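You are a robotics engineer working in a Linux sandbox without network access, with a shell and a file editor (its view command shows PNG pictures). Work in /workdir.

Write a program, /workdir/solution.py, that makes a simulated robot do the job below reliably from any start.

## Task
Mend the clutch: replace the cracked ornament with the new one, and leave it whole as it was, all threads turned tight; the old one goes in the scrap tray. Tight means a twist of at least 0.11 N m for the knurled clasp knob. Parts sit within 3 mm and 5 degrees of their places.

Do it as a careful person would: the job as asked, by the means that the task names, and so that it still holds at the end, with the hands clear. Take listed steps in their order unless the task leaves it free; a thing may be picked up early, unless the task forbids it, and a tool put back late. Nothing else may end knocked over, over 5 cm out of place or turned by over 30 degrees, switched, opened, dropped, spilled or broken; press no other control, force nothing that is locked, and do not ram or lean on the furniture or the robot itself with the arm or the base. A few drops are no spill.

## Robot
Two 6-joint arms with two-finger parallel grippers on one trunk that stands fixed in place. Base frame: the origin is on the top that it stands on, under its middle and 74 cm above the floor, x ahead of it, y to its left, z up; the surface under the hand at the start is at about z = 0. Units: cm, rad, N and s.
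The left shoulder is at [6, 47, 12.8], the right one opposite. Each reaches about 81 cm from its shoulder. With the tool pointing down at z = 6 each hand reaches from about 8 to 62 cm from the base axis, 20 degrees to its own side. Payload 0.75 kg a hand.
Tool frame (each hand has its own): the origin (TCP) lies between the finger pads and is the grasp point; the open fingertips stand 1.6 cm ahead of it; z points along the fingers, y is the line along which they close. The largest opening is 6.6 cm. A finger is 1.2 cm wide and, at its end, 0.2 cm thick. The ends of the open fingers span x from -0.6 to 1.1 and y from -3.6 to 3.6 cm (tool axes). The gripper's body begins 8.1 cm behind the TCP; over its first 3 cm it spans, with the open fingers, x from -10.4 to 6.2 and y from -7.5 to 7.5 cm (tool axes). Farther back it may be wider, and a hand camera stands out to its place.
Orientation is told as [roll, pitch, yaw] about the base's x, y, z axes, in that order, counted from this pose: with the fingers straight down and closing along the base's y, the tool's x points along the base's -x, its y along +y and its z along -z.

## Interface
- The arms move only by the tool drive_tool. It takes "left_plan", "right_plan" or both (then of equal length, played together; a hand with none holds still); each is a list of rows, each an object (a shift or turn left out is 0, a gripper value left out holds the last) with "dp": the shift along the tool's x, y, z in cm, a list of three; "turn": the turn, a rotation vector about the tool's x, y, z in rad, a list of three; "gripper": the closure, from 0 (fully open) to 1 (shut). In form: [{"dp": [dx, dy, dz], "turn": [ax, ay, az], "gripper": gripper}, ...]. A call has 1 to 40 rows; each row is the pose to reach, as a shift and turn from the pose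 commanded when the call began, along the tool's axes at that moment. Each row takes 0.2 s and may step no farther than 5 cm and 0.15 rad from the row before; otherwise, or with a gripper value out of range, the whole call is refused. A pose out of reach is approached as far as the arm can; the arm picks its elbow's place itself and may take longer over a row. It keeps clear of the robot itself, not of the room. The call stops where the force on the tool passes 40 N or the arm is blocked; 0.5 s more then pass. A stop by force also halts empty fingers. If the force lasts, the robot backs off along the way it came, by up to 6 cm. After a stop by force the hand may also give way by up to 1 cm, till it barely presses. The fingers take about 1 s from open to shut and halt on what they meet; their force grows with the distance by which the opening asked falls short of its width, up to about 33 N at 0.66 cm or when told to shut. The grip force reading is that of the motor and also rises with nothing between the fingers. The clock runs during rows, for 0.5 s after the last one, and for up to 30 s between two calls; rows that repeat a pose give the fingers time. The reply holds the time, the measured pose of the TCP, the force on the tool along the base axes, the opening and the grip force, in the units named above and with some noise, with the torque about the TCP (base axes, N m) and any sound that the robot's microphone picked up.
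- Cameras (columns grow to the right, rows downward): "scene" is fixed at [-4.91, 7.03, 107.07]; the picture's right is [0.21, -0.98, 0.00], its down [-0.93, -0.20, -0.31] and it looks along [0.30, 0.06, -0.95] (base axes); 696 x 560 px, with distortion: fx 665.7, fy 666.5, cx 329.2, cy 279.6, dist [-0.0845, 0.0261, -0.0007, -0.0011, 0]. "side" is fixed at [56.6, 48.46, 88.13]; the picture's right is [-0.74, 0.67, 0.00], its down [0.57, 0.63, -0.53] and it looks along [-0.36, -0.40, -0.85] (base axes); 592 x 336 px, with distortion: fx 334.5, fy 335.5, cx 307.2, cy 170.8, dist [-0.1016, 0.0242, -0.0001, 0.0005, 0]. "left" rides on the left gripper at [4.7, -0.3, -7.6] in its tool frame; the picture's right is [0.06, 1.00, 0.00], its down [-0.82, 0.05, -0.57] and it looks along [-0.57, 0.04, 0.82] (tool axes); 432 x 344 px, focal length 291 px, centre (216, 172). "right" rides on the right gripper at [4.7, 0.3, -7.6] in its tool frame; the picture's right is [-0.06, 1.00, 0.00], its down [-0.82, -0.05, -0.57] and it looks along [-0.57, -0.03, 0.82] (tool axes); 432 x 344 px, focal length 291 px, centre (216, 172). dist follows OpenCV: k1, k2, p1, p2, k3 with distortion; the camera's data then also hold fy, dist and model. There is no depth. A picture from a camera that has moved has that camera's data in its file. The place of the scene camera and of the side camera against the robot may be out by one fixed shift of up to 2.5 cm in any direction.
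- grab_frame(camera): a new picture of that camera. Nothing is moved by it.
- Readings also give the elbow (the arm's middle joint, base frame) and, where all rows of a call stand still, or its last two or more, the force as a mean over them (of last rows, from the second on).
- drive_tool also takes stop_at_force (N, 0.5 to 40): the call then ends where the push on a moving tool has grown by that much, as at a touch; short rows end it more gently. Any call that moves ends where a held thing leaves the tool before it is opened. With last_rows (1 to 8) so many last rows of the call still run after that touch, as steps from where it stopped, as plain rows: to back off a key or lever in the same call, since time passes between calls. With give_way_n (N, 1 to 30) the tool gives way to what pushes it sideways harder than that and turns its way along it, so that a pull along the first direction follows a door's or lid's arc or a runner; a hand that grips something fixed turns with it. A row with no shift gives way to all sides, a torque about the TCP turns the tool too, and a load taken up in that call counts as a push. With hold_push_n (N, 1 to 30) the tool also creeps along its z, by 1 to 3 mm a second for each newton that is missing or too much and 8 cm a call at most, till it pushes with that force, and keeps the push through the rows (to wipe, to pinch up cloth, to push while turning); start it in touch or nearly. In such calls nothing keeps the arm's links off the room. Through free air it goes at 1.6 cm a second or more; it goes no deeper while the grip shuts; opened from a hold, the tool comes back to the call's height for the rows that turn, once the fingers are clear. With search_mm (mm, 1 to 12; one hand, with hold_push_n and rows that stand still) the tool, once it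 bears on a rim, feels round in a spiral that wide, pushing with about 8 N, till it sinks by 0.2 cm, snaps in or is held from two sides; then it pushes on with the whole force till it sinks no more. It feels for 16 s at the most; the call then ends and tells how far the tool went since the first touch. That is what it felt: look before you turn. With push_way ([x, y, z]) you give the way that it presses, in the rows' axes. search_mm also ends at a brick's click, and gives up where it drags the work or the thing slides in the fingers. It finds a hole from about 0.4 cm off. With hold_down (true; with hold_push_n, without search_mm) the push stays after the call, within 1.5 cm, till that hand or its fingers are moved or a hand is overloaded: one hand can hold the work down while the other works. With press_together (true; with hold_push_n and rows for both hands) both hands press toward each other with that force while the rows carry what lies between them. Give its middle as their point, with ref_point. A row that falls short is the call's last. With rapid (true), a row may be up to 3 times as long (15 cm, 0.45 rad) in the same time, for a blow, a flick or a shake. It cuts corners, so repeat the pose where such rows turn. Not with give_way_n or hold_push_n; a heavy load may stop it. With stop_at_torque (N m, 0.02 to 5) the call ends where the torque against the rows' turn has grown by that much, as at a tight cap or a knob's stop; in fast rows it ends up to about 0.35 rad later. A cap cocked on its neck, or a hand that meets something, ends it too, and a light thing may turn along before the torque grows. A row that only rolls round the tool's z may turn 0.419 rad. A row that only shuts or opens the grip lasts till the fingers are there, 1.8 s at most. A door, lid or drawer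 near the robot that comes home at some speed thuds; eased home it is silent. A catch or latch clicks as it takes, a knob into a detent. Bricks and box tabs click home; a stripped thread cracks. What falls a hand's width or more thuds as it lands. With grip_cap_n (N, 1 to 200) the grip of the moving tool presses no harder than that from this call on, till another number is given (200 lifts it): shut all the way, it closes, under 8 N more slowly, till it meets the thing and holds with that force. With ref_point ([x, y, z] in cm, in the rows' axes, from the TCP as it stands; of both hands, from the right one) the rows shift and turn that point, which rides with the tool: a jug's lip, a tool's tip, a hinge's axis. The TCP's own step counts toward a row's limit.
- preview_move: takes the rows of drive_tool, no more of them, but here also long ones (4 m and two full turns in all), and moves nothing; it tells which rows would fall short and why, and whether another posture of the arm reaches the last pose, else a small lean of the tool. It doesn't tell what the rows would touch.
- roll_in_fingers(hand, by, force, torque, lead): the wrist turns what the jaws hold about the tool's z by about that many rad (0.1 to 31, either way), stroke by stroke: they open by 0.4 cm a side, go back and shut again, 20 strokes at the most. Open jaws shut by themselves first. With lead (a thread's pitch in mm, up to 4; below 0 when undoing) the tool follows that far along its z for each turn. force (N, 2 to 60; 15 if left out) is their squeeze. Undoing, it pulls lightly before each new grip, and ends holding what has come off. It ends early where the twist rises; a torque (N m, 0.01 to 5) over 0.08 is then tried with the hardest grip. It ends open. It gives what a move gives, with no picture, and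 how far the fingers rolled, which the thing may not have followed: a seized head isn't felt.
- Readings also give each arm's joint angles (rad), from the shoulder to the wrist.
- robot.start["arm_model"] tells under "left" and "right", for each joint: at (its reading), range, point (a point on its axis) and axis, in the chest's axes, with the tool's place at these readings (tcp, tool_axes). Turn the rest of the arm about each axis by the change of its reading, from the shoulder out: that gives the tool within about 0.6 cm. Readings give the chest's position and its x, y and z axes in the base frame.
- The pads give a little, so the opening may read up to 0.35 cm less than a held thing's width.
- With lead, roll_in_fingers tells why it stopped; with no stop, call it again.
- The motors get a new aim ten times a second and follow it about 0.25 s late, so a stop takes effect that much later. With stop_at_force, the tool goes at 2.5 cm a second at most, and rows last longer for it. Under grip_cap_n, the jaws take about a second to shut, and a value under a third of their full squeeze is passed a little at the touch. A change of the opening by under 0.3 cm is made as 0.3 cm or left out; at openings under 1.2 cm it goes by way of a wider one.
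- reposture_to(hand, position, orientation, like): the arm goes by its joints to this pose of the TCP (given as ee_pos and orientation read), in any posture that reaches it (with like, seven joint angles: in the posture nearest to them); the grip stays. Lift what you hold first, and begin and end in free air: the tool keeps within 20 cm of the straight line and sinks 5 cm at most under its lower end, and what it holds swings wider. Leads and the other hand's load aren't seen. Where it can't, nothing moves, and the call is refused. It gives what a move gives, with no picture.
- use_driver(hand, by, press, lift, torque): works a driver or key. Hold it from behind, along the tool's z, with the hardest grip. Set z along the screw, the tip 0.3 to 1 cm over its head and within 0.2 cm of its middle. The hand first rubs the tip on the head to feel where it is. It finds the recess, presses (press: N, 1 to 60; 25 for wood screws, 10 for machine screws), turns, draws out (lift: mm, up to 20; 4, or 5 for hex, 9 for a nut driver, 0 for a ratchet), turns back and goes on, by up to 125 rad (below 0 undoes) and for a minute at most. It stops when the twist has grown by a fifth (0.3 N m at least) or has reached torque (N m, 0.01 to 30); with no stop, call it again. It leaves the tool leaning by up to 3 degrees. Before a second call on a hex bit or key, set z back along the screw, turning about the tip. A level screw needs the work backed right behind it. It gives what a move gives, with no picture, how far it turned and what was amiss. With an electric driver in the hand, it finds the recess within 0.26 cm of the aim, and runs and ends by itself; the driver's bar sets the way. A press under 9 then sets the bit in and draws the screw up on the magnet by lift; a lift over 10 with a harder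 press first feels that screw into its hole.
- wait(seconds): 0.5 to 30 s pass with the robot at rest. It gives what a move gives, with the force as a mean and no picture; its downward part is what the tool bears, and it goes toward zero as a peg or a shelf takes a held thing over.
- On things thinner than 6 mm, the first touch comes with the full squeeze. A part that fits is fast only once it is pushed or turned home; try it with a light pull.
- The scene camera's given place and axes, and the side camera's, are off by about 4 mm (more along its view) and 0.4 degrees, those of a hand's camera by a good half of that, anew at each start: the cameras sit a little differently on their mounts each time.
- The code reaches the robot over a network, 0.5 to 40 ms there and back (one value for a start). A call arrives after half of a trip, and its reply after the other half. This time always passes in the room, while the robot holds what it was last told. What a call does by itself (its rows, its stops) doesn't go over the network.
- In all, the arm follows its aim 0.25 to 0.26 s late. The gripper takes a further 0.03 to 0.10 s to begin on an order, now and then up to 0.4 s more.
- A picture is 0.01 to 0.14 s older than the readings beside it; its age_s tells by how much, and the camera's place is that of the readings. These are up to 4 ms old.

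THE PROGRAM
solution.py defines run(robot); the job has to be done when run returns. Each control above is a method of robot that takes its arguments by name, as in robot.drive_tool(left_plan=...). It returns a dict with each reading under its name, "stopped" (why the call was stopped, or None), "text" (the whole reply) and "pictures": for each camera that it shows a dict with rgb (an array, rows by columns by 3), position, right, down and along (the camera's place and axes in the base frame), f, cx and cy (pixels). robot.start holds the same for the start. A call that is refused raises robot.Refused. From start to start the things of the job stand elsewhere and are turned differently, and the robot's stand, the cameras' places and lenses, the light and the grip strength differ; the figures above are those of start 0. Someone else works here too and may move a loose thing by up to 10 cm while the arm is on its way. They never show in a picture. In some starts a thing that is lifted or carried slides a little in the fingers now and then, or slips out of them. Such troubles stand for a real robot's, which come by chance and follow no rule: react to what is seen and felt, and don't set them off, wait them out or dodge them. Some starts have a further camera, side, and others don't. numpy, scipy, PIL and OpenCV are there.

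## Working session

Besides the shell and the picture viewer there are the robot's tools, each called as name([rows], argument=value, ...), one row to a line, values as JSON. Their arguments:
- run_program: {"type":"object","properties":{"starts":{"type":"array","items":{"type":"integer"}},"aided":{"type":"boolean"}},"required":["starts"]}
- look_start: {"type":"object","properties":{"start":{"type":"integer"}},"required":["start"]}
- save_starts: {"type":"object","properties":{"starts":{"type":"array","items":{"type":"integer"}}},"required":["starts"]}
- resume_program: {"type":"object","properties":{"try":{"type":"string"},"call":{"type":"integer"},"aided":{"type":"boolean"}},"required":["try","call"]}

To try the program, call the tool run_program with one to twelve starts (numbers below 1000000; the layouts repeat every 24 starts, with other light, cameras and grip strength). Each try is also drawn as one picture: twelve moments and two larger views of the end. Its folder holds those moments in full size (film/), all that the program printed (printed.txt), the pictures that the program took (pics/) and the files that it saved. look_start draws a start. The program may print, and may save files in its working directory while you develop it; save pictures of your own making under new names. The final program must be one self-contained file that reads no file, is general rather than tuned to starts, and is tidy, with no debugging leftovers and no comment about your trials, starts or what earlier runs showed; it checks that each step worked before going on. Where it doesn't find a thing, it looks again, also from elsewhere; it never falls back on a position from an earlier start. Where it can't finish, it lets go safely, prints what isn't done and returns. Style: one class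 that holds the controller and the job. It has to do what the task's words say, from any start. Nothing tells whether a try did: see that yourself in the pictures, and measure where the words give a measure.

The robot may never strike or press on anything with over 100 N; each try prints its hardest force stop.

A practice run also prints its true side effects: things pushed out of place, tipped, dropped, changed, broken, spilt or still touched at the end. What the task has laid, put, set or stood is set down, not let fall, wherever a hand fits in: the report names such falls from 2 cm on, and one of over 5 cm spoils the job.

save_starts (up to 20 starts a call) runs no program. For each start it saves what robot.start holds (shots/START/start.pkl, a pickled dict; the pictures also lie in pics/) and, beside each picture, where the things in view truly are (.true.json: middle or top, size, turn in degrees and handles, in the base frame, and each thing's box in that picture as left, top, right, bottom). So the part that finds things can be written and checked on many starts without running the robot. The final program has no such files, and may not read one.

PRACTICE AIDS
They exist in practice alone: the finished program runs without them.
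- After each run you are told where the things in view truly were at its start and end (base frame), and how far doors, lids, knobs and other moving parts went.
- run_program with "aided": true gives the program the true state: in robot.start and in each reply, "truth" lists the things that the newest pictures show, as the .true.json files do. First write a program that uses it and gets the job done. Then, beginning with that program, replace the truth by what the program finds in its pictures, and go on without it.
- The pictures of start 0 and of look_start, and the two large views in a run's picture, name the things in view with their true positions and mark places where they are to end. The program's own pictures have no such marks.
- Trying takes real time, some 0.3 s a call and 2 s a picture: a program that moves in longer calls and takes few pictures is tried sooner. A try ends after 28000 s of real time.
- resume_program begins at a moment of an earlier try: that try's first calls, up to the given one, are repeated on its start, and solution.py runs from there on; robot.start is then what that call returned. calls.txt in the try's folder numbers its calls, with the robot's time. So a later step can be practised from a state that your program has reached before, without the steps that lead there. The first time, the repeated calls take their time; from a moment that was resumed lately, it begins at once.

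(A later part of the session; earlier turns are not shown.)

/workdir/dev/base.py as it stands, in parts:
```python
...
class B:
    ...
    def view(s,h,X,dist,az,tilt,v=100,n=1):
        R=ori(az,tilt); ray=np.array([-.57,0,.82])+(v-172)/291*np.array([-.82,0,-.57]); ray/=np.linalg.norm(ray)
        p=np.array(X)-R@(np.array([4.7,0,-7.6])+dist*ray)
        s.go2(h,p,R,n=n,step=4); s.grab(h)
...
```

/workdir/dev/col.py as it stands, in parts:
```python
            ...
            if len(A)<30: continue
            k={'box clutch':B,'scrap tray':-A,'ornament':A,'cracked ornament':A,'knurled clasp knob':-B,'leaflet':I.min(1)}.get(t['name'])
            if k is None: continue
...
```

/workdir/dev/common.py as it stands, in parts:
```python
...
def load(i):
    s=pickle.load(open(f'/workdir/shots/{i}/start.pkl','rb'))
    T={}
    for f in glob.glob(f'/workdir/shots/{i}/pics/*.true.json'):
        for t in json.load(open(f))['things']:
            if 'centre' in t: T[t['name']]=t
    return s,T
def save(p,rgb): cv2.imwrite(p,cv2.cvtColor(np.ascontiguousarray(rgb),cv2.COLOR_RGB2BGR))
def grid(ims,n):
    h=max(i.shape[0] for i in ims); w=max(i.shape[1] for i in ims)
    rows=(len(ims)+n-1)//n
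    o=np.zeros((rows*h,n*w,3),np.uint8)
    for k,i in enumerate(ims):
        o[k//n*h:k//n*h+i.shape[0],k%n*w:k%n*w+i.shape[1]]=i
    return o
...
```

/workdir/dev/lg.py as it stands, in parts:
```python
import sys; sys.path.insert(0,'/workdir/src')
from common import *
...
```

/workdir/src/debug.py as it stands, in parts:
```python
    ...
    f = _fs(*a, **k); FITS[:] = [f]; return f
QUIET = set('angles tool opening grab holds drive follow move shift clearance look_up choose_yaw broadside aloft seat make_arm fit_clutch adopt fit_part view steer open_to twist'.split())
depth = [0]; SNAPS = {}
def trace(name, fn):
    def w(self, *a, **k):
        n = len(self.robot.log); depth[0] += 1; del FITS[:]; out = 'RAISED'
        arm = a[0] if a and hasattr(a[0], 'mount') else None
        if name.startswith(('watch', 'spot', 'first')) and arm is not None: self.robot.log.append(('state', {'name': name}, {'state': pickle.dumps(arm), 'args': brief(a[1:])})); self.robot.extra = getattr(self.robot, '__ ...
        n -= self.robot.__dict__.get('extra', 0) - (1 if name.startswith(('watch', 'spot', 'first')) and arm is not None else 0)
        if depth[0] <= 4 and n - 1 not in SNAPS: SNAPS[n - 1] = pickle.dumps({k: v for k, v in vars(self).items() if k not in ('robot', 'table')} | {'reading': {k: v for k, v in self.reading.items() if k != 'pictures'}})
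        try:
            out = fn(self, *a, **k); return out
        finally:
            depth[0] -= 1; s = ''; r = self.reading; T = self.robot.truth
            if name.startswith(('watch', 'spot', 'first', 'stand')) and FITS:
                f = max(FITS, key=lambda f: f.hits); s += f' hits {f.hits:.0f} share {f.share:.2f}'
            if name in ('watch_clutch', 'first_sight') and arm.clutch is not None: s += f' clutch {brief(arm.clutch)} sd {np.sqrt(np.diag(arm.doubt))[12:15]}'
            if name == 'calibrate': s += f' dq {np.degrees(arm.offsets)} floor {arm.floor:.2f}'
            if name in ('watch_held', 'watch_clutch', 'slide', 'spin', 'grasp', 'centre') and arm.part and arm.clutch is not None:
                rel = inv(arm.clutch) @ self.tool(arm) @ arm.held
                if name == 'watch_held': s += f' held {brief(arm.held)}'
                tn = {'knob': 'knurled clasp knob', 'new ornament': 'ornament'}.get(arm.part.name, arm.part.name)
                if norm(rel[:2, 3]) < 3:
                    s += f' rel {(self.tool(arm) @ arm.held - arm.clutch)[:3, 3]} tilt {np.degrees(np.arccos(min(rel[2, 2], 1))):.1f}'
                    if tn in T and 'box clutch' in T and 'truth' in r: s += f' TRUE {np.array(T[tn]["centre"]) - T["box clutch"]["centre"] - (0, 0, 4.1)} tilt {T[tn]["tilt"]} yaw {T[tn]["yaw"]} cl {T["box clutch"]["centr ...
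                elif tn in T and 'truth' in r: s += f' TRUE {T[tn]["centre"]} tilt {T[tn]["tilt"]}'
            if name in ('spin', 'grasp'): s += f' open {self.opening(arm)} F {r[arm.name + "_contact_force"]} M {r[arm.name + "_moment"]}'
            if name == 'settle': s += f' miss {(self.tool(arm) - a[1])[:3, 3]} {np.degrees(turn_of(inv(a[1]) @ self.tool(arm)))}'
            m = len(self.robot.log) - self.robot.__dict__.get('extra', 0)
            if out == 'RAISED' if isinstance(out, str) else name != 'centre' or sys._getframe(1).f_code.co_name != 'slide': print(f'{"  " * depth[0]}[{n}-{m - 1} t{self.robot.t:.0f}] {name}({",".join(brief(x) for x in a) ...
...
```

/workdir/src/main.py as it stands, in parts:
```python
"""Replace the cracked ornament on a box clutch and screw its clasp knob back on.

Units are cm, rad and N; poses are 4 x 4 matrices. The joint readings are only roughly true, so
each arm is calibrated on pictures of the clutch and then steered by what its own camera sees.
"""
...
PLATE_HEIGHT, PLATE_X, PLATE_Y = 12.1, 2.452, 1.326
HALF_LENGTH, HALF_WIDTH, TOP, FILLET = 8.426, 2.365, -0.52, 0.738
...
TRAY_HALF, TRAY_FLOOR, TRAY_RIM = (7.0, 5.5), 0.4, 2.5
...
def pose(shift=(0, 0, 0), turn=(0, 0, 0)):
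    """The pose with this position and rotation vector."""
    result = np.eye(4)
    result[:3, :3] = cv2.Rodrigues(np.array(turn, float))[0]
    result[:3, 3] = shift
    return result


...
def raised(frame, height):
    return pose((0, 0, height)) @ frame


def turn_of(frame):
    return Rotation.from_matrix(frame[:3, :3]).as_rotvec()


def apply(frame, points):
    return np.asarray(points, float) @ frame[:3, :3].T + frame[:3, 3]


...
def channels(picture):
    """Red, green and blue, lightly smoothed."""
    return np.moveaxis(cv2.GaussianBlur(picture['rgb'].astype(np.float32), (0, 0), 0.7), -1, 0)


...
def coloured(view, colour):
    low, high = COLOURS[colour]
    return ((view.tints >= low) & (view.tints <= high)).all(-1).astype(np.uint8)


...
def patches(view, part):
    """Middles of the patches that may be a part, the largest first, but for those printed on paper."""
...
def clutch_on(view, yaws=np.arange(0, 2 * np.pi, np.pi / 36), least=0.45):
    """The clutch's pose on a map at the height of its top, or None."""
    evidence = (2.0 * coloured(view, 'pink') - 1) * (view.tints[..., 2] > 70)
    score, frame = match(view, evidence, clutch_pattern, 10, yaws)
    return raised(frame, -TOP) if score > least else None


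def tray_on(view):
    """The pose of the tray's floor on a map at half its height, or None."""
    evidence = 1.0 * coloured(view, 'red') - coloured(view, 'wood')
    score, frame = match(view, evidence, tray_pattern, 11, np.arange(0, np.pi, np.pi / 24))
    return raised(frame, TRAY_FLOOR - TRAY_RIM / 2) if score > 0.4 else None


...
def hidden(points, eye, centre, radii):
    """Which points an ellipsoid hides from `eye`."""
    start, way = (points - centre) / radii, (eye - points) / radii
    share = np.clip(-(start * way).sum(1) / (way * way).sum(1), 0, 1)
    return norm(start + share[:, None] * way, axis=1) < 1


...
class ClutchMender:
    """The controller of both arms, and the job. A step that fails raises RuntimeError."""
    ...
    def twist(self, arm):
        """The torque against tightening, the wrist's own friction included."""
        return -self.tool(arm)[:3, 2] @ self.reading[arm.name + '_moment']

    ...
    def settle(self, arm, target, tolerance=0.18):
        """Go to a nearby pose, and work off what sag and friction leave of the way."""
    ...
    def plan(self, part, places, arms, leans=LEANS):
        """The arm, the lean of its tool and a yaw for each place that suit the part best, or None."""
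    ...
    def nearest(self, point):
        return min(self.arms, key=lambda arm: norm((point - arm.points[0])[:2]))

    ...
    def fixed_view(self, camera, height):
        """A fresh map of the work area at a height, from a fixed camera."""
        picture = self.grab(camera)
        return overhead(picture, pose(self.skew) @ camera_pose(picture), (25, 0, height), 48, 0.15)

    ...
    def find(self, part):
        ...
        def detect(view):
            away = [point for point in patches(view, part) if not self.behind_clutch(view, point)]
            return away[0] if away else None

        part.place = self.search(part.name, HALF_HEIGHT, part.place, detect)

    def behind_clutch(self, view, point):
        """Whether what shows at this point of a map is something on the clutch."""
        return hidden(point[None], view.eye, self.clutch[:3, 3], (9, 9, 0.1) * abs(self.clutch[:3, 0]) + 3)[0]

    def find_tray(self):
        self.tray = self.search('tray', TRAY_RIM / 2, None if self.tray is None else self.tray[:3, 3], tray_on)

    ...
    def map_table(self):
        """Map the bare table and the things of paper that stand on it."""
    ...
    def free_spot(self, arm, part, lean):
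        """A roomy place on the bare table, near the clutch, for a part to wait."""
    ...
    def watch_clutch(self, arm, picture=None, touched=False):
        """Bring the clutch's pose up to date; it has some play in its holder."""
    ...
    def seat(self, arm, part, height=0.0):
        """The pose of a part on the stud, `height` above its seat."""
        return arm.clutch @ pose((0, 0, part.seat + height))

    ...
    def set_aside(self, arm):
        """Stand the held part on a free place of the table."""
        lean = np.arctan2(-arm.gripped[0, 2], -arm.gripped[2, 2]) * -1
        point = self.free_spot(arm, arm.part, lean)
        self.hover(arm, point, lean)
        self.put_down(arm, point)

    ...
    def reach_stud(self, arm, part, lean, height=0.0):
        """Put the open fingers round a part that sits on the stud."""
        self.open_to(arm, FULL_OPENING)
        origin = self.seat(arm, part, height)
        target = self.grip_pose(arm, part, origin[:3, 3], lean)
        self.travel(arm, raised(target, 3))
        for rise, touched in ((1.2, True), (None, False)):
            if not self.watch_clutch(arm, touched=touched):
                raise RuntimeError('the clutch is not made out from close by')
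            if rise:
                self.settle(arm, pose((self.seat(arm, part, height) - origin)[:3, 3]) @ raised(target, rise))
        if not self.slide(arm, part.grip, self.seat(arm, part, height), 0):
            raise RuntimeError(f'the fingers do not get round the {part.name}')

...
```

View /workdir/start0/pics/000_scene.png

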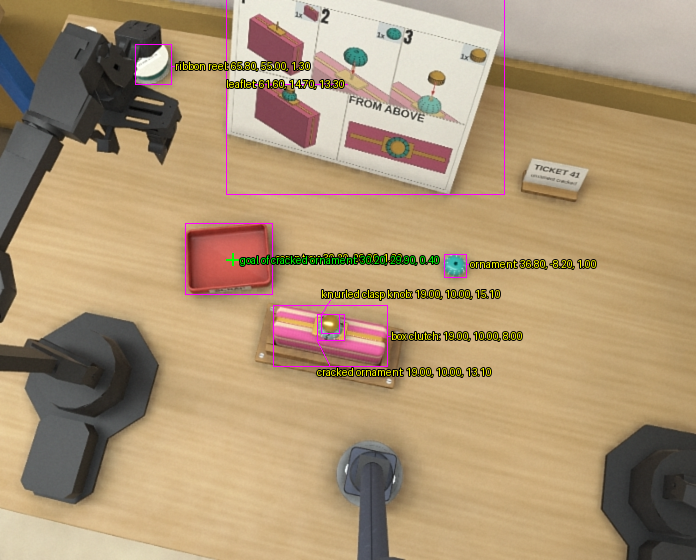

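```bash
cd /workdir && python3 - <<'E'
import re
p='src/main.py'; s=open(p).read()
s=s.replace("lean = np.arctan2(-arm.gripped[0, 2], -arm.gripped[2, 2]) * -1","lean = np.arctan2(-arm.gripped[0, 2], -arm.gripped[2, 2])")
s=s.replace('''            away = [point for point in patches(view, part) if not self.behind_clutch(view, point)]
            return away[0] if away else None
''','''            points = np.reshape(patches(view, part), (-1, 3))
            return next(iter(points[~hidden(points, view.eye, self.clutch[:3, 3], (3.5, 3.5, 5))]), None)
''')
a=s.index("    def behind_clutch"); b=s.index("    def find_tray")
s=s[:a]+s[b:]
s=s.replace('''        for rise, touched in ((1.2, True), (None, False)):
            if not self.watch_clutch(arm, touched=touched):
                raise RuntimeError('the clutch is not made out from close by')
            if rise:
                self.settle(arm, pose((self.seat(arm, part, height) - origin)[:3, 3]) @ raised(target, rise))
''','''        if not self.watch_clutch(arm, touched=True):
            raise RuntimeError('the clutch is not made out from close by')
        self.settle(arm, pose((self.seat(arm, part, height) - origin)[:3, 3]) @ raised(target, 1.2))
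        self.watch_clutch(arm)
''')
open(p,'w').write(s)
p='src/debug.py'; s=open(p).read()
s=s.replace("fit_part view steer open_to twist'","fit_part views steer open_to twist foot nearest in_tray roll fixed_view hand_view'")
s=s.replace("'slide', 'spin', 'grasp', 'centre')","'slide', 'stroke', 'grasp', 'centre')").replace("if name in ('spin', 'grasp'): s += f' open","if name in ('stroke', 'grasp'): s += f' undone {self.undone:.1f} tw {self.twist(arm):.2f} open")
s=s.replace("name.startswith(('watch', 'spot', 'first', 'stand'))","name.startswith(('watch', 'spot', 'first', 'height'))")
open(p,'w').write(s)
E
cat > dev/t_survey.py <<'E'
import sys,time; sys.path.insert(0,'/workdir/src')
from common import *
from main import *
import main as M
np.set_printoptions(precision=2,suppress=True,linewidth=180)
class Fake:
    def __init__(s,st): s.start=st
    def grab_frame(s,camera): return {'pictures':{camera:s.start['pictures'][camera]}}
_m=M.match; SC=[]
def mm(*a):
    r=_m(*a); SC.append(round(r[0],2)); return r
M.match=mm
for i in [int(a) for a in sys.argv[1:]] or range(24):
    s,T=load(i); j=ClutchMender(Fake(s)); t=time.time(); j.park=lambda *a:None
    j.map_table(); c=np.array(T['box clutch']['centre']) if 'box clutch' in T else np.array([11,10,8.])
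    print(i,'clutch',c[:2],end=' ')
    seen=None
    for cam in j.cameras[::-1]:
        f=clutch_on(j.fixed_view(cam,PLATE_HEIGHT+TOP)); print(cam,SC[-1],None if f is None else (f[:2,3]-c[:2]),None if f is None else round(np.degrees(turn_of(f)[2])),end=' ')
        if f is not None: seen=f
    if seen is None: print(); continue
    j.skew=(c-seen[:3,3])*(1,1,0); j.clutch=pose(j.skew)@seen; j.table.points+=j.skew
    tt=np.array(T.get('scrap tray',{'centre':[0,0]})['centre'][:2])
    print('| tray',tt,end=' ')
    for cam in j.cameras[::-1]:
        f=tray_on(j.fixed_view(cam,TRAY_RIM/2)); print(cam,SC[-1],None if f is None else (f[:2,3]-tt),end=' ')
        if f is not None: j.tray=f
    o=np.array(T['ornament']['centre']); print('| orn',o[:2],end=' ')
    for cam in j.cameras:
        v=j.fixed_view(cam,1)
        for part in (j.new,j.old,j.knob):
            P=np.reshape(patches(v,part),(-1,3)); P=P[~hidden(P,v.eye,j.clutch[:3,3],(3.5,3.5,5))]
            if part is j.new: print(cam,(P-o)[:,:2].tolist() and (P-o)[:,:2].round(1).tolist(),end=' ')
            elif len(P): print('FALSE',part.name,P.round(0).tolist(),end=' ')
    print(round(time.time()-t,1))
    if j.tray is None or i>=24: continue
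    arm=j.nearest(j.clutch[:3,3]); t=time.time()
    def sh(p): return None if not p else (p.arm.name,p.lean,np.round(p.yaws,1).tolist())
    try: spot=j.free_spot(arm,j.knob,0)
    except RuntimeError as e: print(e); continue
    print('     spot',arm.name,spot,round(time.time()-t,1),'knob',sh(j.plan(j.knob,[spot,apply(j.clutch,(0,0,3))],[arm],[0])),end=' ')
    print('old',sh(j.plan(j.old,[apply(j.clutch,(0,0,1)),apply(j.tray,(0,0,1))],j.arms)),end=' ')
    print('new',sh(j.plan(j.new,[o,apply(j.clutch,(0,0,1))],j.arms)),round(time.time()-t,1))
E
cd dev && (python3 t_survey.py $(seq 0 2 39) > /tmp/s0.txt 2>&1 & python3 t_survey.py $(seq 1 2 39) > /tmp/s1.txt 2>&1; wait); cat /tmp/s0.txt /tmp/s1.txt
```

```text
0 clutch [19. 10.] side 0.55 [-0.75  0.8 ] -90 scene 0.66 [-1.2   1.55] -90 | tray [30.2 29.9] side 0.51 [ 0.2 -1.1] scene 0.92 [0.2  0.25] | orn [36.8 -8.2] scene [[0.0, 0.5]] side [[0.0, -0.7]] FALSE cracked ornament [[37.0, -9.0, 1.0]] 1.6
     spot left [ 7.6  11.35  1.  ] 0.2 knob ('left', 0, [-2.7, -0.0]) old ('left', 0, [-0.0, -0.6]) new ('left', -0.3, [-3.5, -0.0]) 3.5
2 clutch [29.  0.] side 0.52 [18.5  -8.25] 105 scene 0.63 [ 0.8 -0.3] -90 | tray [28.4 34.4] side 0.49 [-0.55 -1.55] scene 0.78 [-0.1  -0.65] | orn [40.6 -8. ] scene [[-0.6, -0.5]] side [] 1.4
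     spot left [18.2  2.7  1. ] 0.0 knob ('left', 0, [-2.8, 0.1]) old ('left', 0, [0.1, -2.3]) new ('right', 0, [-0.7, -0.1]) 3.2
4 clutch [24.  5.] side 0.64 [-0.05 -1.25] -90 scene 0.75 [ 0.4 -0.5] -90 | tray [35.  27.1] side 0.62 [-0.55  0.2 ] scene 0.22 None | orn [43.3 -4.9] scene [[0.1, -0.1]] side [[-0.4, -0.4]] 1.6
     spot left [12.3  7.1  1. ] 0.3 knob ('left', 0, [-2.0, 0.0]) old None new ('left', 0.3, [-0.9, 0.0]) 3.4
6 clutch [24.  0.] side 0.61 [-2.   -0.75] -90 scene 0.67 [-1.55  1.95] -90 | tray [17.6 25.8] side 0.8 [ 0.05 -2.25] scene 0.92 [ 0.2  -0.15] | orn [ 16.6 -20.5] scene [[0.1, 0.0]] FALSE cracked ornament [[17.0, -20.0, 1.0]] side [[-0.3, -2.0]] FALSE cracked ornament [[16.0, -23.0, 1.0]] 1.5
     spot left [12.15  2.55  1.  ] 0.1 knob ('left', 0, [-2.3, -0.0]) old ('left', 0, [-0.0, -0.8]) new ('right', 0, [1.2, 0.0]) 3.9
8 clutch [29. -5.] side 0.63 [0.65 0.35] -90 scene 0.7 [ 0.8 -1. ] -90 | tray [40.9 22.8] side 0.39 None scene 0.73 [-0.15 -0.3 ] | orn [ 20.5 -18.1] scene [[0.2, 0.3]] side [[0.0, 1.2]] FALSE cracked ornament [[21.0, -17.0, 1.0]] 1.7
     spot right [16.1 -5.   1. ] 0.7 knob ('right', 0, [1.3, 0.2]) old ('left', 0.3, [-0.3, -0.6]) new ('right', 0, [-0.1, 0.2]) 4.6
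10 clutch [29. 10.] side 0.51 [-2.35 -0.55] -90 scene 0.63 [-1.3  -1.15] -90 | tray [24.4 36.5] side 0.81 [0.  0.4] scene 0.9 [0.15 0.25] | orn [43.3  0.7] scene [[0.1, 0.3]] FALSE cracked ornament [[43.0, 1.0, 1.0]] side [] 1.7
     spot left [18.2   9.85  1.  ] 0.2 knob ('left', 0, [-2.8, -0.1]) old ('left', 0, [-0.1, -0.5]) new ('left', 0.15, [-0.9, -0.1]) 3.8
12 clutch [29.  0.] side 0.51 [0.05 0.9 ] 90 scene 0.67 [0.5 1.2] -90 | tray [21.6 22.2] side 0.7 [ 0.4  -0.75] scene 0.86 [0.25 0.75] | orn [ 15.7 -19. ] scene [[-0.2, -0.0]] side [[0.5, -0.8]] FALSE cracked ornament [[16.0, -20.0, 1.0]] 1.9
     spot left [18.5  3.3  1. ] 0.1 knob ('left', 0, [-3.1, 0.1]) old ('left', 0, [0.1, -1.0]) new ('right', 0, [1.2, -0.1]) 3.9
14 clutch [29.  0.] side 0.41 None None scene 0.63 [1.1  0.45] -90 | tray [22.8 34.3] side 0.65 [0.25 0.35] scene 0.91 [ 0.1 -0.1] | orn [17.5 -3. ] scene [[0.1, -0.3]] side [[-0.5, -0.2]] FALSE cracked ornament [[17.0, -3.0, 1.0]] 1.8
     spot left [17.9   6.15  1.  ] 0.1 knob ('left', 0, [-2.5, 0.1]) old ('left', 0, [0.1, -0.6]) new ('left', 0, [-2.5, 0.1]) 3.9
16 clutch [29.  0.] side 0.4 None None scene 0.61 [ 0.2  -1.35] -90 | tray [22.  22.8] side 0.8 [-0.3  -0.45] scene 0.68 [0.   0.45] | orn [ 33.  -17.1] scene [[-0.0, 0.2]] FALSE cracked ornament [[33.0, -17.0, 1.0]] side [[-0.7, -0.4]] FALSE cracked ornament [[32.0, -18.0, 1.0]] 1.9
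     spot left [35.6  22.65  1.  ] 0.1 knob ('left', 0, [-1.3, 0.1]) old ('left', 0, [0.1, -0.7]) new ('right', 0, [1.1, -0.1]) 3.8
18 clutch [24.  0.] side 0.59 [3.4 2.4] 90 scene 0.7 [0.4  2.55] -90 | tray [40.6 17.2] side 0.89 [-0.3  -0.85] scene 0.77 [ 0.45 -0.1 ] | orn [ 33.5 -11.4] scene [[-0.2, -0.0]] side [[-0.2, -0.6]] FALSE cracked ornament [[33.0, -12.0, 1.0]] FALSE knob [[26.0, 7.0, 1.0]] 1.8
     spot left [12.3   4.05  1.  ] 0.1 knob None old ('left', -0.3, [-3.0, 0.8]) new ('right', 0.6, [1.5, 0.0]) 3.9
20 clutch [24.  5.] side 0.59 [ 0.85 -0.05] -90 scene 0.64 [ 0.4 -1.4] -90 | tray [40.6 32.2] side 0.82 [0.75 0.05] scene 0.87 [ 0.3 -0.4] | orn [ 27.2 -21.2] scene [[0.1, -0.1]] side [[0.7, 0.3]] FALSE cracked ornament [[28.0, -21.0, 1.0]] FALSE knob [[24.0, 13.0, 1.0]] 1.8
     spot left [12.3  5.9  1. ] 0.3 knob ('left', 0, [-2.0, 0.0]) old ('left', -0.3, [0.0, 0.5]) new ('right', 0.3, [0.9, 0.0]) 4.0
22 clutch [24. -5.] side 0.59 [-0.65  1.25] -90 scene 0.71 [-0.35  1.55] -90 | tray [30.8 27.5] side 0.82 [-0.25 -0.2 ] scene 0.35 None | orn [35.2 -7.8] scene [[-0.0, 0.1]] side [[-0.5, -0.3]] FALSE cracked ornament [[35.0, -8.0, 1.0]] 1.9
     spot right [ 17.25 -22.25   1.  ] 0.8 knob ('right', 0, [0.2, -0.0]) old None new ('right', 0, [0.6, -0.0]) 4.6
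24 clutch [19. 10.] side 0.69 [-1.05 -0.1 ] -90 scene 0.7 [-2.1 -0.4] -90 | tray [30.2 29.9] side 0.51 [1.4  0.55] scene 0.9 [ 0.05 -0.05] | orn [36.8 -8.2] scene [[-0.2, 0.2]] side [[1.2, 0.4]] FALSE cracked ornament [[38.0, -8.0, 1.0]] 1.7
26 clutch [29.  0.] side 0.49 [ 4.55 10.2 ] -90 scene 0.68 [1.1  1.35] -90 | tray [28.4 34.4] side 0.82 [-0.85 -0.5 ] scene 0.87 [ 0.2 -0.2] | orn [40.6 -8. ] scene [] side [[-1.0, 0.3]] FALSE cracked ornament [[40.0, -8.0, 1.0]] 1.7
28 clutch [24.  5.] side 0.61 [-0.65 -1.7 ] -90 scene 0.71 [-1.55 -1.55] -90 | tray [34.9 27.1] side 0.78 [1.5  0.95] scene 0.72 [ 0.15 -0.25] | orn [43.3 -4.9] scene [[-0.1, 0.0]] side [[1.1, 0.5]] FALSE cracked ornament [[44.0, -4.0, 1.0]] 1.8
30 clutch [24.  0.] side 0.61 [ 0.85 -0.15] -90 scene 0.48 [36.25 -8.4 ] -90 | tray [17.6 25.8] side 0.25 None scene 0.24 None | orn [ 16.6 -20.5] scene [[-35.7, 8.0]] FALSE cracked ornament [[-19.0, -12.0, 1.0]] side [[-35.3, 7.8]] FALSE cracked ornament [[-19.0, -13.0, 1.0]] FALSE knob [[-4.0, -2.0, 1.0]] 1.8
32 clutch [29. -5.] side 0.55 [ 0.2  -1.75] -90 scene 0.6 [ 0.65 -0.25] -90 | tray [40.9 22.8] side 0.79 [ 0.45 -0.45] scene 0.85 [ 0.45 -0.3 ] | orn [ 20.5 -18.1] scene [[0.2, 0.1]] side [[-0.1, -0.8]] FALSE cracked ornament [[20.0, -19.0, 1.0]] 1.8
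34 clutch [29. 10.] side 0.49 [0.95 1.1 ] -90 scene 0.69 [-0.4  0.8] -90 | tray [24.4 36.5] side 0.79 [1.05 0.55] scene 0.93 [ 0.3 -0.2] | orn [43.3  0.7] scene [[-0.0, 0.1]] FALSE cracked ornament [[43.0, 1.0, 1.0]] side [[1.0, 0.6]] FALSE cracked ornament [[44.0, 1.0, 1.0]] FALSE knob [[30.0, 2.0, 1.0]] 1.9
36 clutch [29.  0.] side 0.56 [0.35 1.2 ] -90 scene 0.64 [0.2  0.75] -90 | tray [21.6 22.2] side 0.81 [0.55 0.  ] scene 0.9 [0.25 0.15] | orn [ 15.7 -19. ] scene [[0.1, -0.1]] side [[0.4, 0.1]] FALSE cracked ornament [[16.0, -19.0, 1.0]] 1.9
38 clutch [29.  0.] side 0.44 None None scene 0.53 [ 0.5  -0.45] -90 | tray [22.8 34.3] side 0.75 [-0.2 -0.1] scene 0.73 [ 0.4 -0.1] | orn [17.5 -3. ] scene [[0.2, -0.1]] side [] FALSE cracked ornament [[17.0, -3.0, 1.0]] 1.8
1 clutch [14.  5.] side 0.58 [-1.15  0.4 ] -90 scene 0.71 [-1.9 -0.2] -90 | tray [22.6 26.1] side 0.73 [1.5 1.8] scene 0.87 [ 0.6 -0. ] | orn [ 25.2 -13.5] scene [[-0.1, -0.1]] FALSE cracked ornament [[25.0, -14.0, 1.0]] side [[1.0, 1.0]] FALSE cracked ornament [[26.0, -13.0, 1.0]] 1.7
     spot left [ 4.1 15.2  1. ] 0.1 knob ('left', 0, [-3.4, -3.2]) old ('left', 0, [-3.2, -0.9]) new ('right', 0, [1.1, -0.1]) 3.4
3 clutch [29.  5.] side 0.64 [ 0.05 -0.5 ] -90 scene 0.85 [ 0.5  -0.95] -90 | tray [22.2 28.2] side 0.68 [-0.2   0.15] scene 0.91 [-0.05  0.45] | orn [38.7  0.4] scene [[0.0, 0.1]] FALSE cracked ornament [[38.0, 0.0, 1.0]] side [] FALSE knob [[56.0, 1.0, 1.0]] 1.5
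     spot left [18.5   5.45  1.  ] 0.0 knob ('left', 0, [-3.1, -0.2]) old ('left', 0, [-0.2, -0.5]) new ('left', 0, [0.5, -0.2]) 3.1
5 clutch [24.  5.] side 0.61 [-1.7  1.9] -90 scene 0.7 [-0.95  1.  ] -90 | tray [23.8 33.3] side 0.27 None scene 0.91 [0.3 0. ] | orn [ 27.6 -13.5] scene [[0.1, 0.1]] FALSE cracked ornament [[28.0, -13.0, 1.0]] side [[-0.6, 0.0]] FALSE cracked ornament [[27.0, -13.0, 1.0]] 1.5
     spot left [13.65  5.6   1.  ] 0.1 knob ('left', 0, [-3.2, 0.0]) old ('left', 0, [0.0, -0.6]) new ('right', 0.3, [1.0, 0.0]) 3.3
7 clutch [11. 10.] side 0.5 [-5.35 -7.  ] 90 scene 0.69 [ 1.85 -1.  ] 90 | tray [0 0] side 0.77 [ 19.3 -12.9] scene 0.95 [ 19.45 -12.9 ] | orn [27.1 11.7] scene [[-0.3, 0.0]] FALSE cracked ornament [[27.0, 12.0, 1.0]] side [[-0.6, 0.0]] FALSE cracked ornament [[26.0, 12.0, 1.0]] 1.5
     spot left [21.35  3.4   1.  ] 0.1 knob ('left', 0, [-0.0, 0.1]) old ('left', 0.15, [0.1, -1.3]) new ('left', 0, [-1.0, 0.1]) 3.5
9 clutch [29.  0.] side 0.57 [-0.85  0.15] -90 scene 0.65 [-1.15  0.9 ] -90 | tray [38.7 32.8] side 0.78 [ 1.  -0.1] scene 0.9 [0.25 0.2 ] | orn [18.8 -4.8] scene [[0.1, 0.1]] FALSE cracked ornament [[19.0, -4.0, 1.0]] side [[0.5, -0.5]] FALSE knob [[-7.0, 20.0, 1.0], [63.0, -32.0, 1.0]] 1.7
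     spot left [18.05  5.7   1.  ] 0.1 knob ('left', 0, [-2.5, 0.1]) old ('left', 0.3, [0.1, -2.5]) new ('left', 0, [-3.1, 0.1]) 3.6
11 clutch [29. 10.] side 0.49 [0.95 1.7 ] 90 scene 0.66 [-1.6  0.8] -90 | tray [24.2 35.5] side 0.85 [1.85 0.2 ] scene 0.88 [0.5  0.35] | orn [ 30.8 -15.4] scene [[-0.0, 0.3]] FALSE cracked ornament [[31.0, -15.0, 1.0]] side [[1.7, 0.6]] FALSE cracked ornament [[32.0, -15.0, 1.0]] 1.9
     spot left [18.5 10.   1. ] 0.3 knob ('left', 0, [-3.0, -0.1]) old ('left', 0, [-0.1, -0.5]) new ('left', 0.45, [-1.2, -0.1]) 3.8
13 clutch [ 24. -10.] side 0.56 [27.1   2.95] 90 scene 0.68 [-0.95 -1.25] -90 | tray [39.6 17.4] side 0.81 [ 0.55 -0.3 ] scene 0.9 [ 0.4  -0.15] | orn [  6.4 -16.5] scene [[0.2, -0.1]] side [[0.4, 0.3]] FALSE cracked ornament [[7.0, -16.0, 1.0]] 2.0
     spot right [11.55 -8.95  1.  ] 0.9 knob ('right', 0, [-1.0, -0.1]) old ('left', 0.6, [-0.4, 0.2]) new ('right', -0.3, [-0.5, -0.1]) 4.7
15 clutch [11. 10.] side 0.52 [0.5  1.25] -90 scene 0.69 [-0.1  0.8] 90 | tray [ 18.4 -19.5] side 0.81 [-0.45  0.  ] scene 0.91 [-0.3   0.15] | orn [24.2 23.3] scene [[-0.2, 0.1]] side [[-0.1, 0.3]] FALSE cracked ornament [[24.0, 24.0, 1.0]] 1.8
     spot left [21.2 10.   1. ] 0.1 knob ('left', 0, [0.0, 0.1]) old ('left', 0.45, [0.1, -1.4]) new ('left', 0, [-0.9, 0.1]) 3.7
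17 clutch [11. 10.] side 0.69 [0.05 1.7 ] 90 scene 0.73 [0.2 1.1] 90 | tray [0 0] side 0.75 [  1.6 -13.2] scene 0.9 [  1.15 -13.5 ] | orn [21.2  8.9] scene [[-0.2, -0.0]] side [[-0.2, 0.7]] FALSE cracked ornament [[21.0, 10.0, 1.0]] 1.8
     spot left [-2.2 13.9  1. ] 0.1 knob ('left', 0, [-0.9, 0.1]) old ('right', -0.3, [-0.9, 3.5]) new ('left', 0, [0.0, 0.1]) 3.7
19 clutch [29.  0.] side 0.51 [-0.1  -1.65] -90 scene 0.64 [ 0.2  -1.05] -90 | tray [36.8 31.1] side 0.79 [ 0.35 -0.05] scene 0.78 [ 0.05 -0.5 ] | orn [ 18.3 -28.3] scene [[0.2, -0.0]] FALSE knob [[26.0, 4.0, 1.0], [26.0, -7.0, 1.0]] side [[0.3, 0.3]] FALSE cracked ornament [[19.0, -28.0, 1.0]] 1.8
     spot left [18.8   3.45  1.  ] 0.1 knob ('left', 0, [-3.1, 0.1]) old ('left', 0, [0.1, -2.3]) new ('right', 0, [1.0, -0.1]) 3.9
21 clutch [29.  0.] side 0.47 [ 0.65 -0.3 ] 90 scene 0.63 [-0.7  -0.75] -90 | tray [39.4 22.3] side 0.84 [ 0.45 -0.55] scene 0.56 [0.75 0.05] | orn [ 22.1 -19.7] scene [[0.0, 0.2]] side [] FALSE cracked ornament [[23.0, -21.0, 1.0]] 1.8
     spot left [17.6   3.15  1.  ] 0.2 knob ('left', 0, [-2.5, -3.2]) old None new ('right', 0, [1.0, -0.1]) 3.9
23 clutch [29.  0.] side 0.53 [ 0.8  -1.95] -90 scene 0.64 [ 0.5  -2.25] -90 | tray [31.4 30.8] side 0.78 [-0.1  1.6] scene 0.59 [0.05 0.25] | orn [40.5 -1.1] scene [[0.0, 0.1]] side [[0.2, 0.7]] 1.9
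     spot left [18.5   2.55  1.  ] 0.1 knob ('left', 0, [-3.1, 0.1]) old ('left', -0.3, [-3.2, 0.6]) new ('right', 0, [0.6, -0.1]) 3.8
25 clutch [14.  5.] side 0.54 [-0.25  1.  ] -90 scene 0.72 [ 0.2 -0.8] -90 | tray [22.6 26.1] side 0.83 [0.45 0.45] scene 0.93 [0.3  0.15] | orn [ 25.2 -13.5] scene [[0.1, 0.4]] side [] 1.8
27 clutch [29.  5.] side 0.49 [7.55 5.65] -90 scene 0.64 [1.4  0.25] -90 | tray [22.2 28.2] side 0.84 [-0.65  0.  ] scene 0.9 [0.55 0.15] | orn [38.7  0.4] scene [[0.1, -0.2]] side [[-0.4, 0.3]] FALSE cracked ornament [[38.0, 1.0, 1.0]] 1.7
29 clutch [24.  5.] side 0.57 [ 1.  -0.5] -90 scene 0.68 [ 0.7  -0.05] -90 | tray [23.8 33.3] side 0.8 [ 1.05 -0.75] scene 0.92 [ 0.3 -0.3] | orn [ 27.6 -13.5] scene [[0.2, 0.3]] side [] FALSE cracked ornament [[28.0, -15.0, 1.0]] 1.7
31 clutch [11. 10.] side 0.53 [ 0.2 -1.3] 90 scene 0.65 [-24.1   1.4] 80 | tray [ 19.7 -13.3] side 0.78 [23.3 -0.5] scene 0.73 [23.6 -0.8] | orn [27.1 11.7] scene [[23.5, -0.6]] FALSE knob [[29.0, 12.0, 1.0]] side [[23.8, -1.4]] FALSE cracked ornament [[27.0, 27.0, 1.0], [51.0, 10.0, 1.0]] 1.9
33 clutch [29.  0.] side 0.58 [1.1  1.05] -90 scene 0.71 [-0.1   1.35] -90 | tray [38.7 32.8] side 0.78 [2.05 0.2 ] scene 0.65 [0.4  0.05] | orn [18.8 -4.8] scene [[0.1, 0.0]] FALSE cracked ornament [[19.0, -5.0, 1.0]] side [[1.5, -0.2]] FALSE cracked ornament [[20.0, -5.0, 1.0]] FALSE knob [[-6.0, 18.0, 1.0], [68.0, 4.0, 1.0]] 1.9
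35 clutch [29. 10.] side 0.45 None None scene 0.72 [-0.55 -0.1 ] -90 | tray [24.2 35.5] side 0.73 [ 0.2 -1. ] scene 0.94 [ 0.35 -0.1 ] | orn [ 30.8 -15.4] scene [[0.1, -0.2]] side [[-0.1, -0.3]] 1.9
37 clutch [ 24. -10.] side 0.64 [-0.2 -2.6] -90 scene 0.64 [ 0.4 -0.5] -90 | tray [39.6 17.4] side 0.77 [-0.35 -2.1 ] scene 0.54 [ 0.55 -0.15] | orn [  6.4 -16.5] scene [[0.2, 0.3]] FALSE cracked ornament [[6.0, -16.0, 1.0]] side [[-0.2, -1.8]] FALSE cracked ornament [[6.0, -18.0, 1.0]] 1.9
39 clutch [11. 10.] side 0.62 [-1.   -0.25] 90 scene 0.66 [-0.55 -0.25] 90 | tray [ 18.4 -19.5] side 0.69 [-0.75  1.2 ] scene 0.91 [-0.3  0. ] | orn [24.2 23.3] scene [[-0.2, 0.0]] side [[-0.6, 0.7]] FALSE cracked ornament [[24.0, 24.0, 1.0]] 1.8
```

```bash
cd /workdir && grep -n "def survey" -A42 src/main_v2.py; grep -n "def find_tray" -A25 src/main_v2.py; cat > dev/t_mask.py <<'E'
import sys,time; sys.path.insert(0,'/workdir/src')
from common import *
from main import *
class Fake:
    def __init__(s,st): s.start=st
    def grab_frame(s,camera): return {'pictures':{camera:s.start['pictures'][camera]}}
ims=[]
COL={'pink':(255,0,255),'red':(255,0,0),'turquoise':(0,255,255),'teal':(0,128,0),'gold':(255,255,0),'wood':(120,90,50),'paper':(255,255,255)}
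for a in sys.argv[1:]:
    i,cam=(a.split(':')+['scene'])[:2]
    s,T=load(int(i)); p=s['pictures'][cam]
    r,g,b=channels(p); v=SimpleNamespace(tints=np.dstack([np.log((g + 8) / (r + 8)), np.log((b + 8) / (g + 8)),np.max([r,g,b],axis=0)]))
    m=np.zeros_like(p['rgb'])
    for k,c in COL.items(): m[coloured(v,k)>0]=c
    ims+=[p['rgb'],m]
save('/tmp/m.png',cv2.resize(grid(ims,4),None,fx=0.7,fy=0.7,interpolation=cv2.INTER_AREA))
E
cd dev; python3 t_mask.py 4 21 22 30 31 18
```

```text
694:    def survey(self):
695-        """Find the clutch with the fixed cameras, and map the bare table and the paper things."""
696-        sightings = {}
697-        for camera in self.cameras:
698-            view = self.view(camera, PLATE_HEIGHT + TOP)
699-            evidence = 2.0 * coloured(view, 'pink') - 1
700-            score, frame = match(view, evidence, clutch_pattern, 10, np.arange(0, 2 * np.pi, np.pi / 36))
701-            if score > 0.4:
702-                sightings[camera] = raised(frame, -TOP)
703-        if not sightings:
704-            raise RuntimeError('the clutch is not to be seen')
705-        self.clutch = next(iter(sightings.values()))
706-        self.map_table()
707-        return sightings
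708-
709-    def map_table(self):
710-        table = self.view('scene', 0)
711-        paper = cv2.morphologyEx(coloured(table, 'paper'), cv2.MORPH_OPEN, disc(table, 1.0))
712-        bare = cv2.morphologyEx(coloured(table, 'wood'), cv2.MORPH_CLOSE, disc(table, 0.3))
713-        table.from_paper = cv2.distanceTransform(1 - paper, cv2.DIST_L2, 3) * table.cell
714-        table.room = cv2.distanceTransform(bare, cv2.DIST_L2, 3) * table.cell
715-        self.table = table
716-
717-    def calibrate(self, arm):
718-        """Find the camera's place on the hand, the joints' offsets and the clutch's place."""
719-        self.open_to(arm, FULL_OPENING)
720-        picture = self.grab(arm.name)
721-        fingers = fit_edges(picture, -channels(picture).max(0) / 8, finger_edges,
722-                            lambda x: inv(nudged(arm.mount, x)), spread((0.15, 0.15, 0.3), 0.004), (16, 8, 4, 2, 2))
723-        if fingers.share < 0.6:
724-            raise RuntimeError(f'the {arm.name} camera does not show its fingers')
725-        arm.mount = nudged(arm.mount, fingers.x)
726-        prior = block_diag(spread(0.012, 0.05), fingers.covariance + spread(0.03, 0.001),
727-                           spread((3, 3, 0.5), (0.003, 0.003, 0.2)))
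728-        good = 0
729-        for turn, distance in ((0, 24), (1.0, 19), (-1.0, 19), (0.5, 27), (-0.5, 22), (1.5, 22)):
730-            self.face(arm, self.clutch[:3, 3], distance, turn)
731-            good += self.watch_clutch(arm) if good else self.first_sight(arm, prior)
732-            if good == 3:
733-                arm.floor = arm.clutch[2, 3] - PLATE_HEIGHT
734-                return
735-        arm.clutch = None
736-        raise RuntimeError(f'the {arm.name} camera does not make out the clutch')
841:    def find_tray(self, view):
842-        """The pose of the tray's floor on a map, or None."""
843-        evidence = 1.0 * coloured(view, 'red') - coloured(view, 'wood')
844-        score, frame = match(view, evidence, tray_pattern, 11, np.arange(0, np.pi, np.pi / 24))
845-        return raised(frame, TRAY_FLOOR - 1.5) if score > 0.4 else None
846-
847-    def free_spot(self, arm):
848-        """A roomy place on the bare table, near the clutch, for a part to wait."""
849-        points = self.table.points[::14, ::14].reshape(-1, 3) + (0, 0, arm.floor + HALF_HEIGHT)
850-        room = self.look_up(self.table.room, points)
851-        merits = (np.minimum(room, 7) - 0.15 * norm((points - self.clutch[:3, 3])[:, :2], axis=1)
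852-                  - 0.3 * np.maximum(abs(norm((points - arm.points[0])[:, :2], axis=1) - 36) - 10, 0))
853-        for point in points[np.argsort(-merits)[:40]]:
854-            if self.choose_yaw(arm, point, 0, self.knob.grip, 4.5)[0] > 1.5:
855-                return point
856-        raise RuntimeError('there is no free place on the table')
857-
858-    # Handling
859-
860-    def pick_up(self, arm, part, point, lean):
861-        """Take a part off the table and lift it a little."""
862-        self.open_to(arm, FULL_OPENING)
863-        self.face(arm, point, 20)
864-        point = self.spot(arm, part, point)
865-        for _ in range(3):
866-            if point is None:
```

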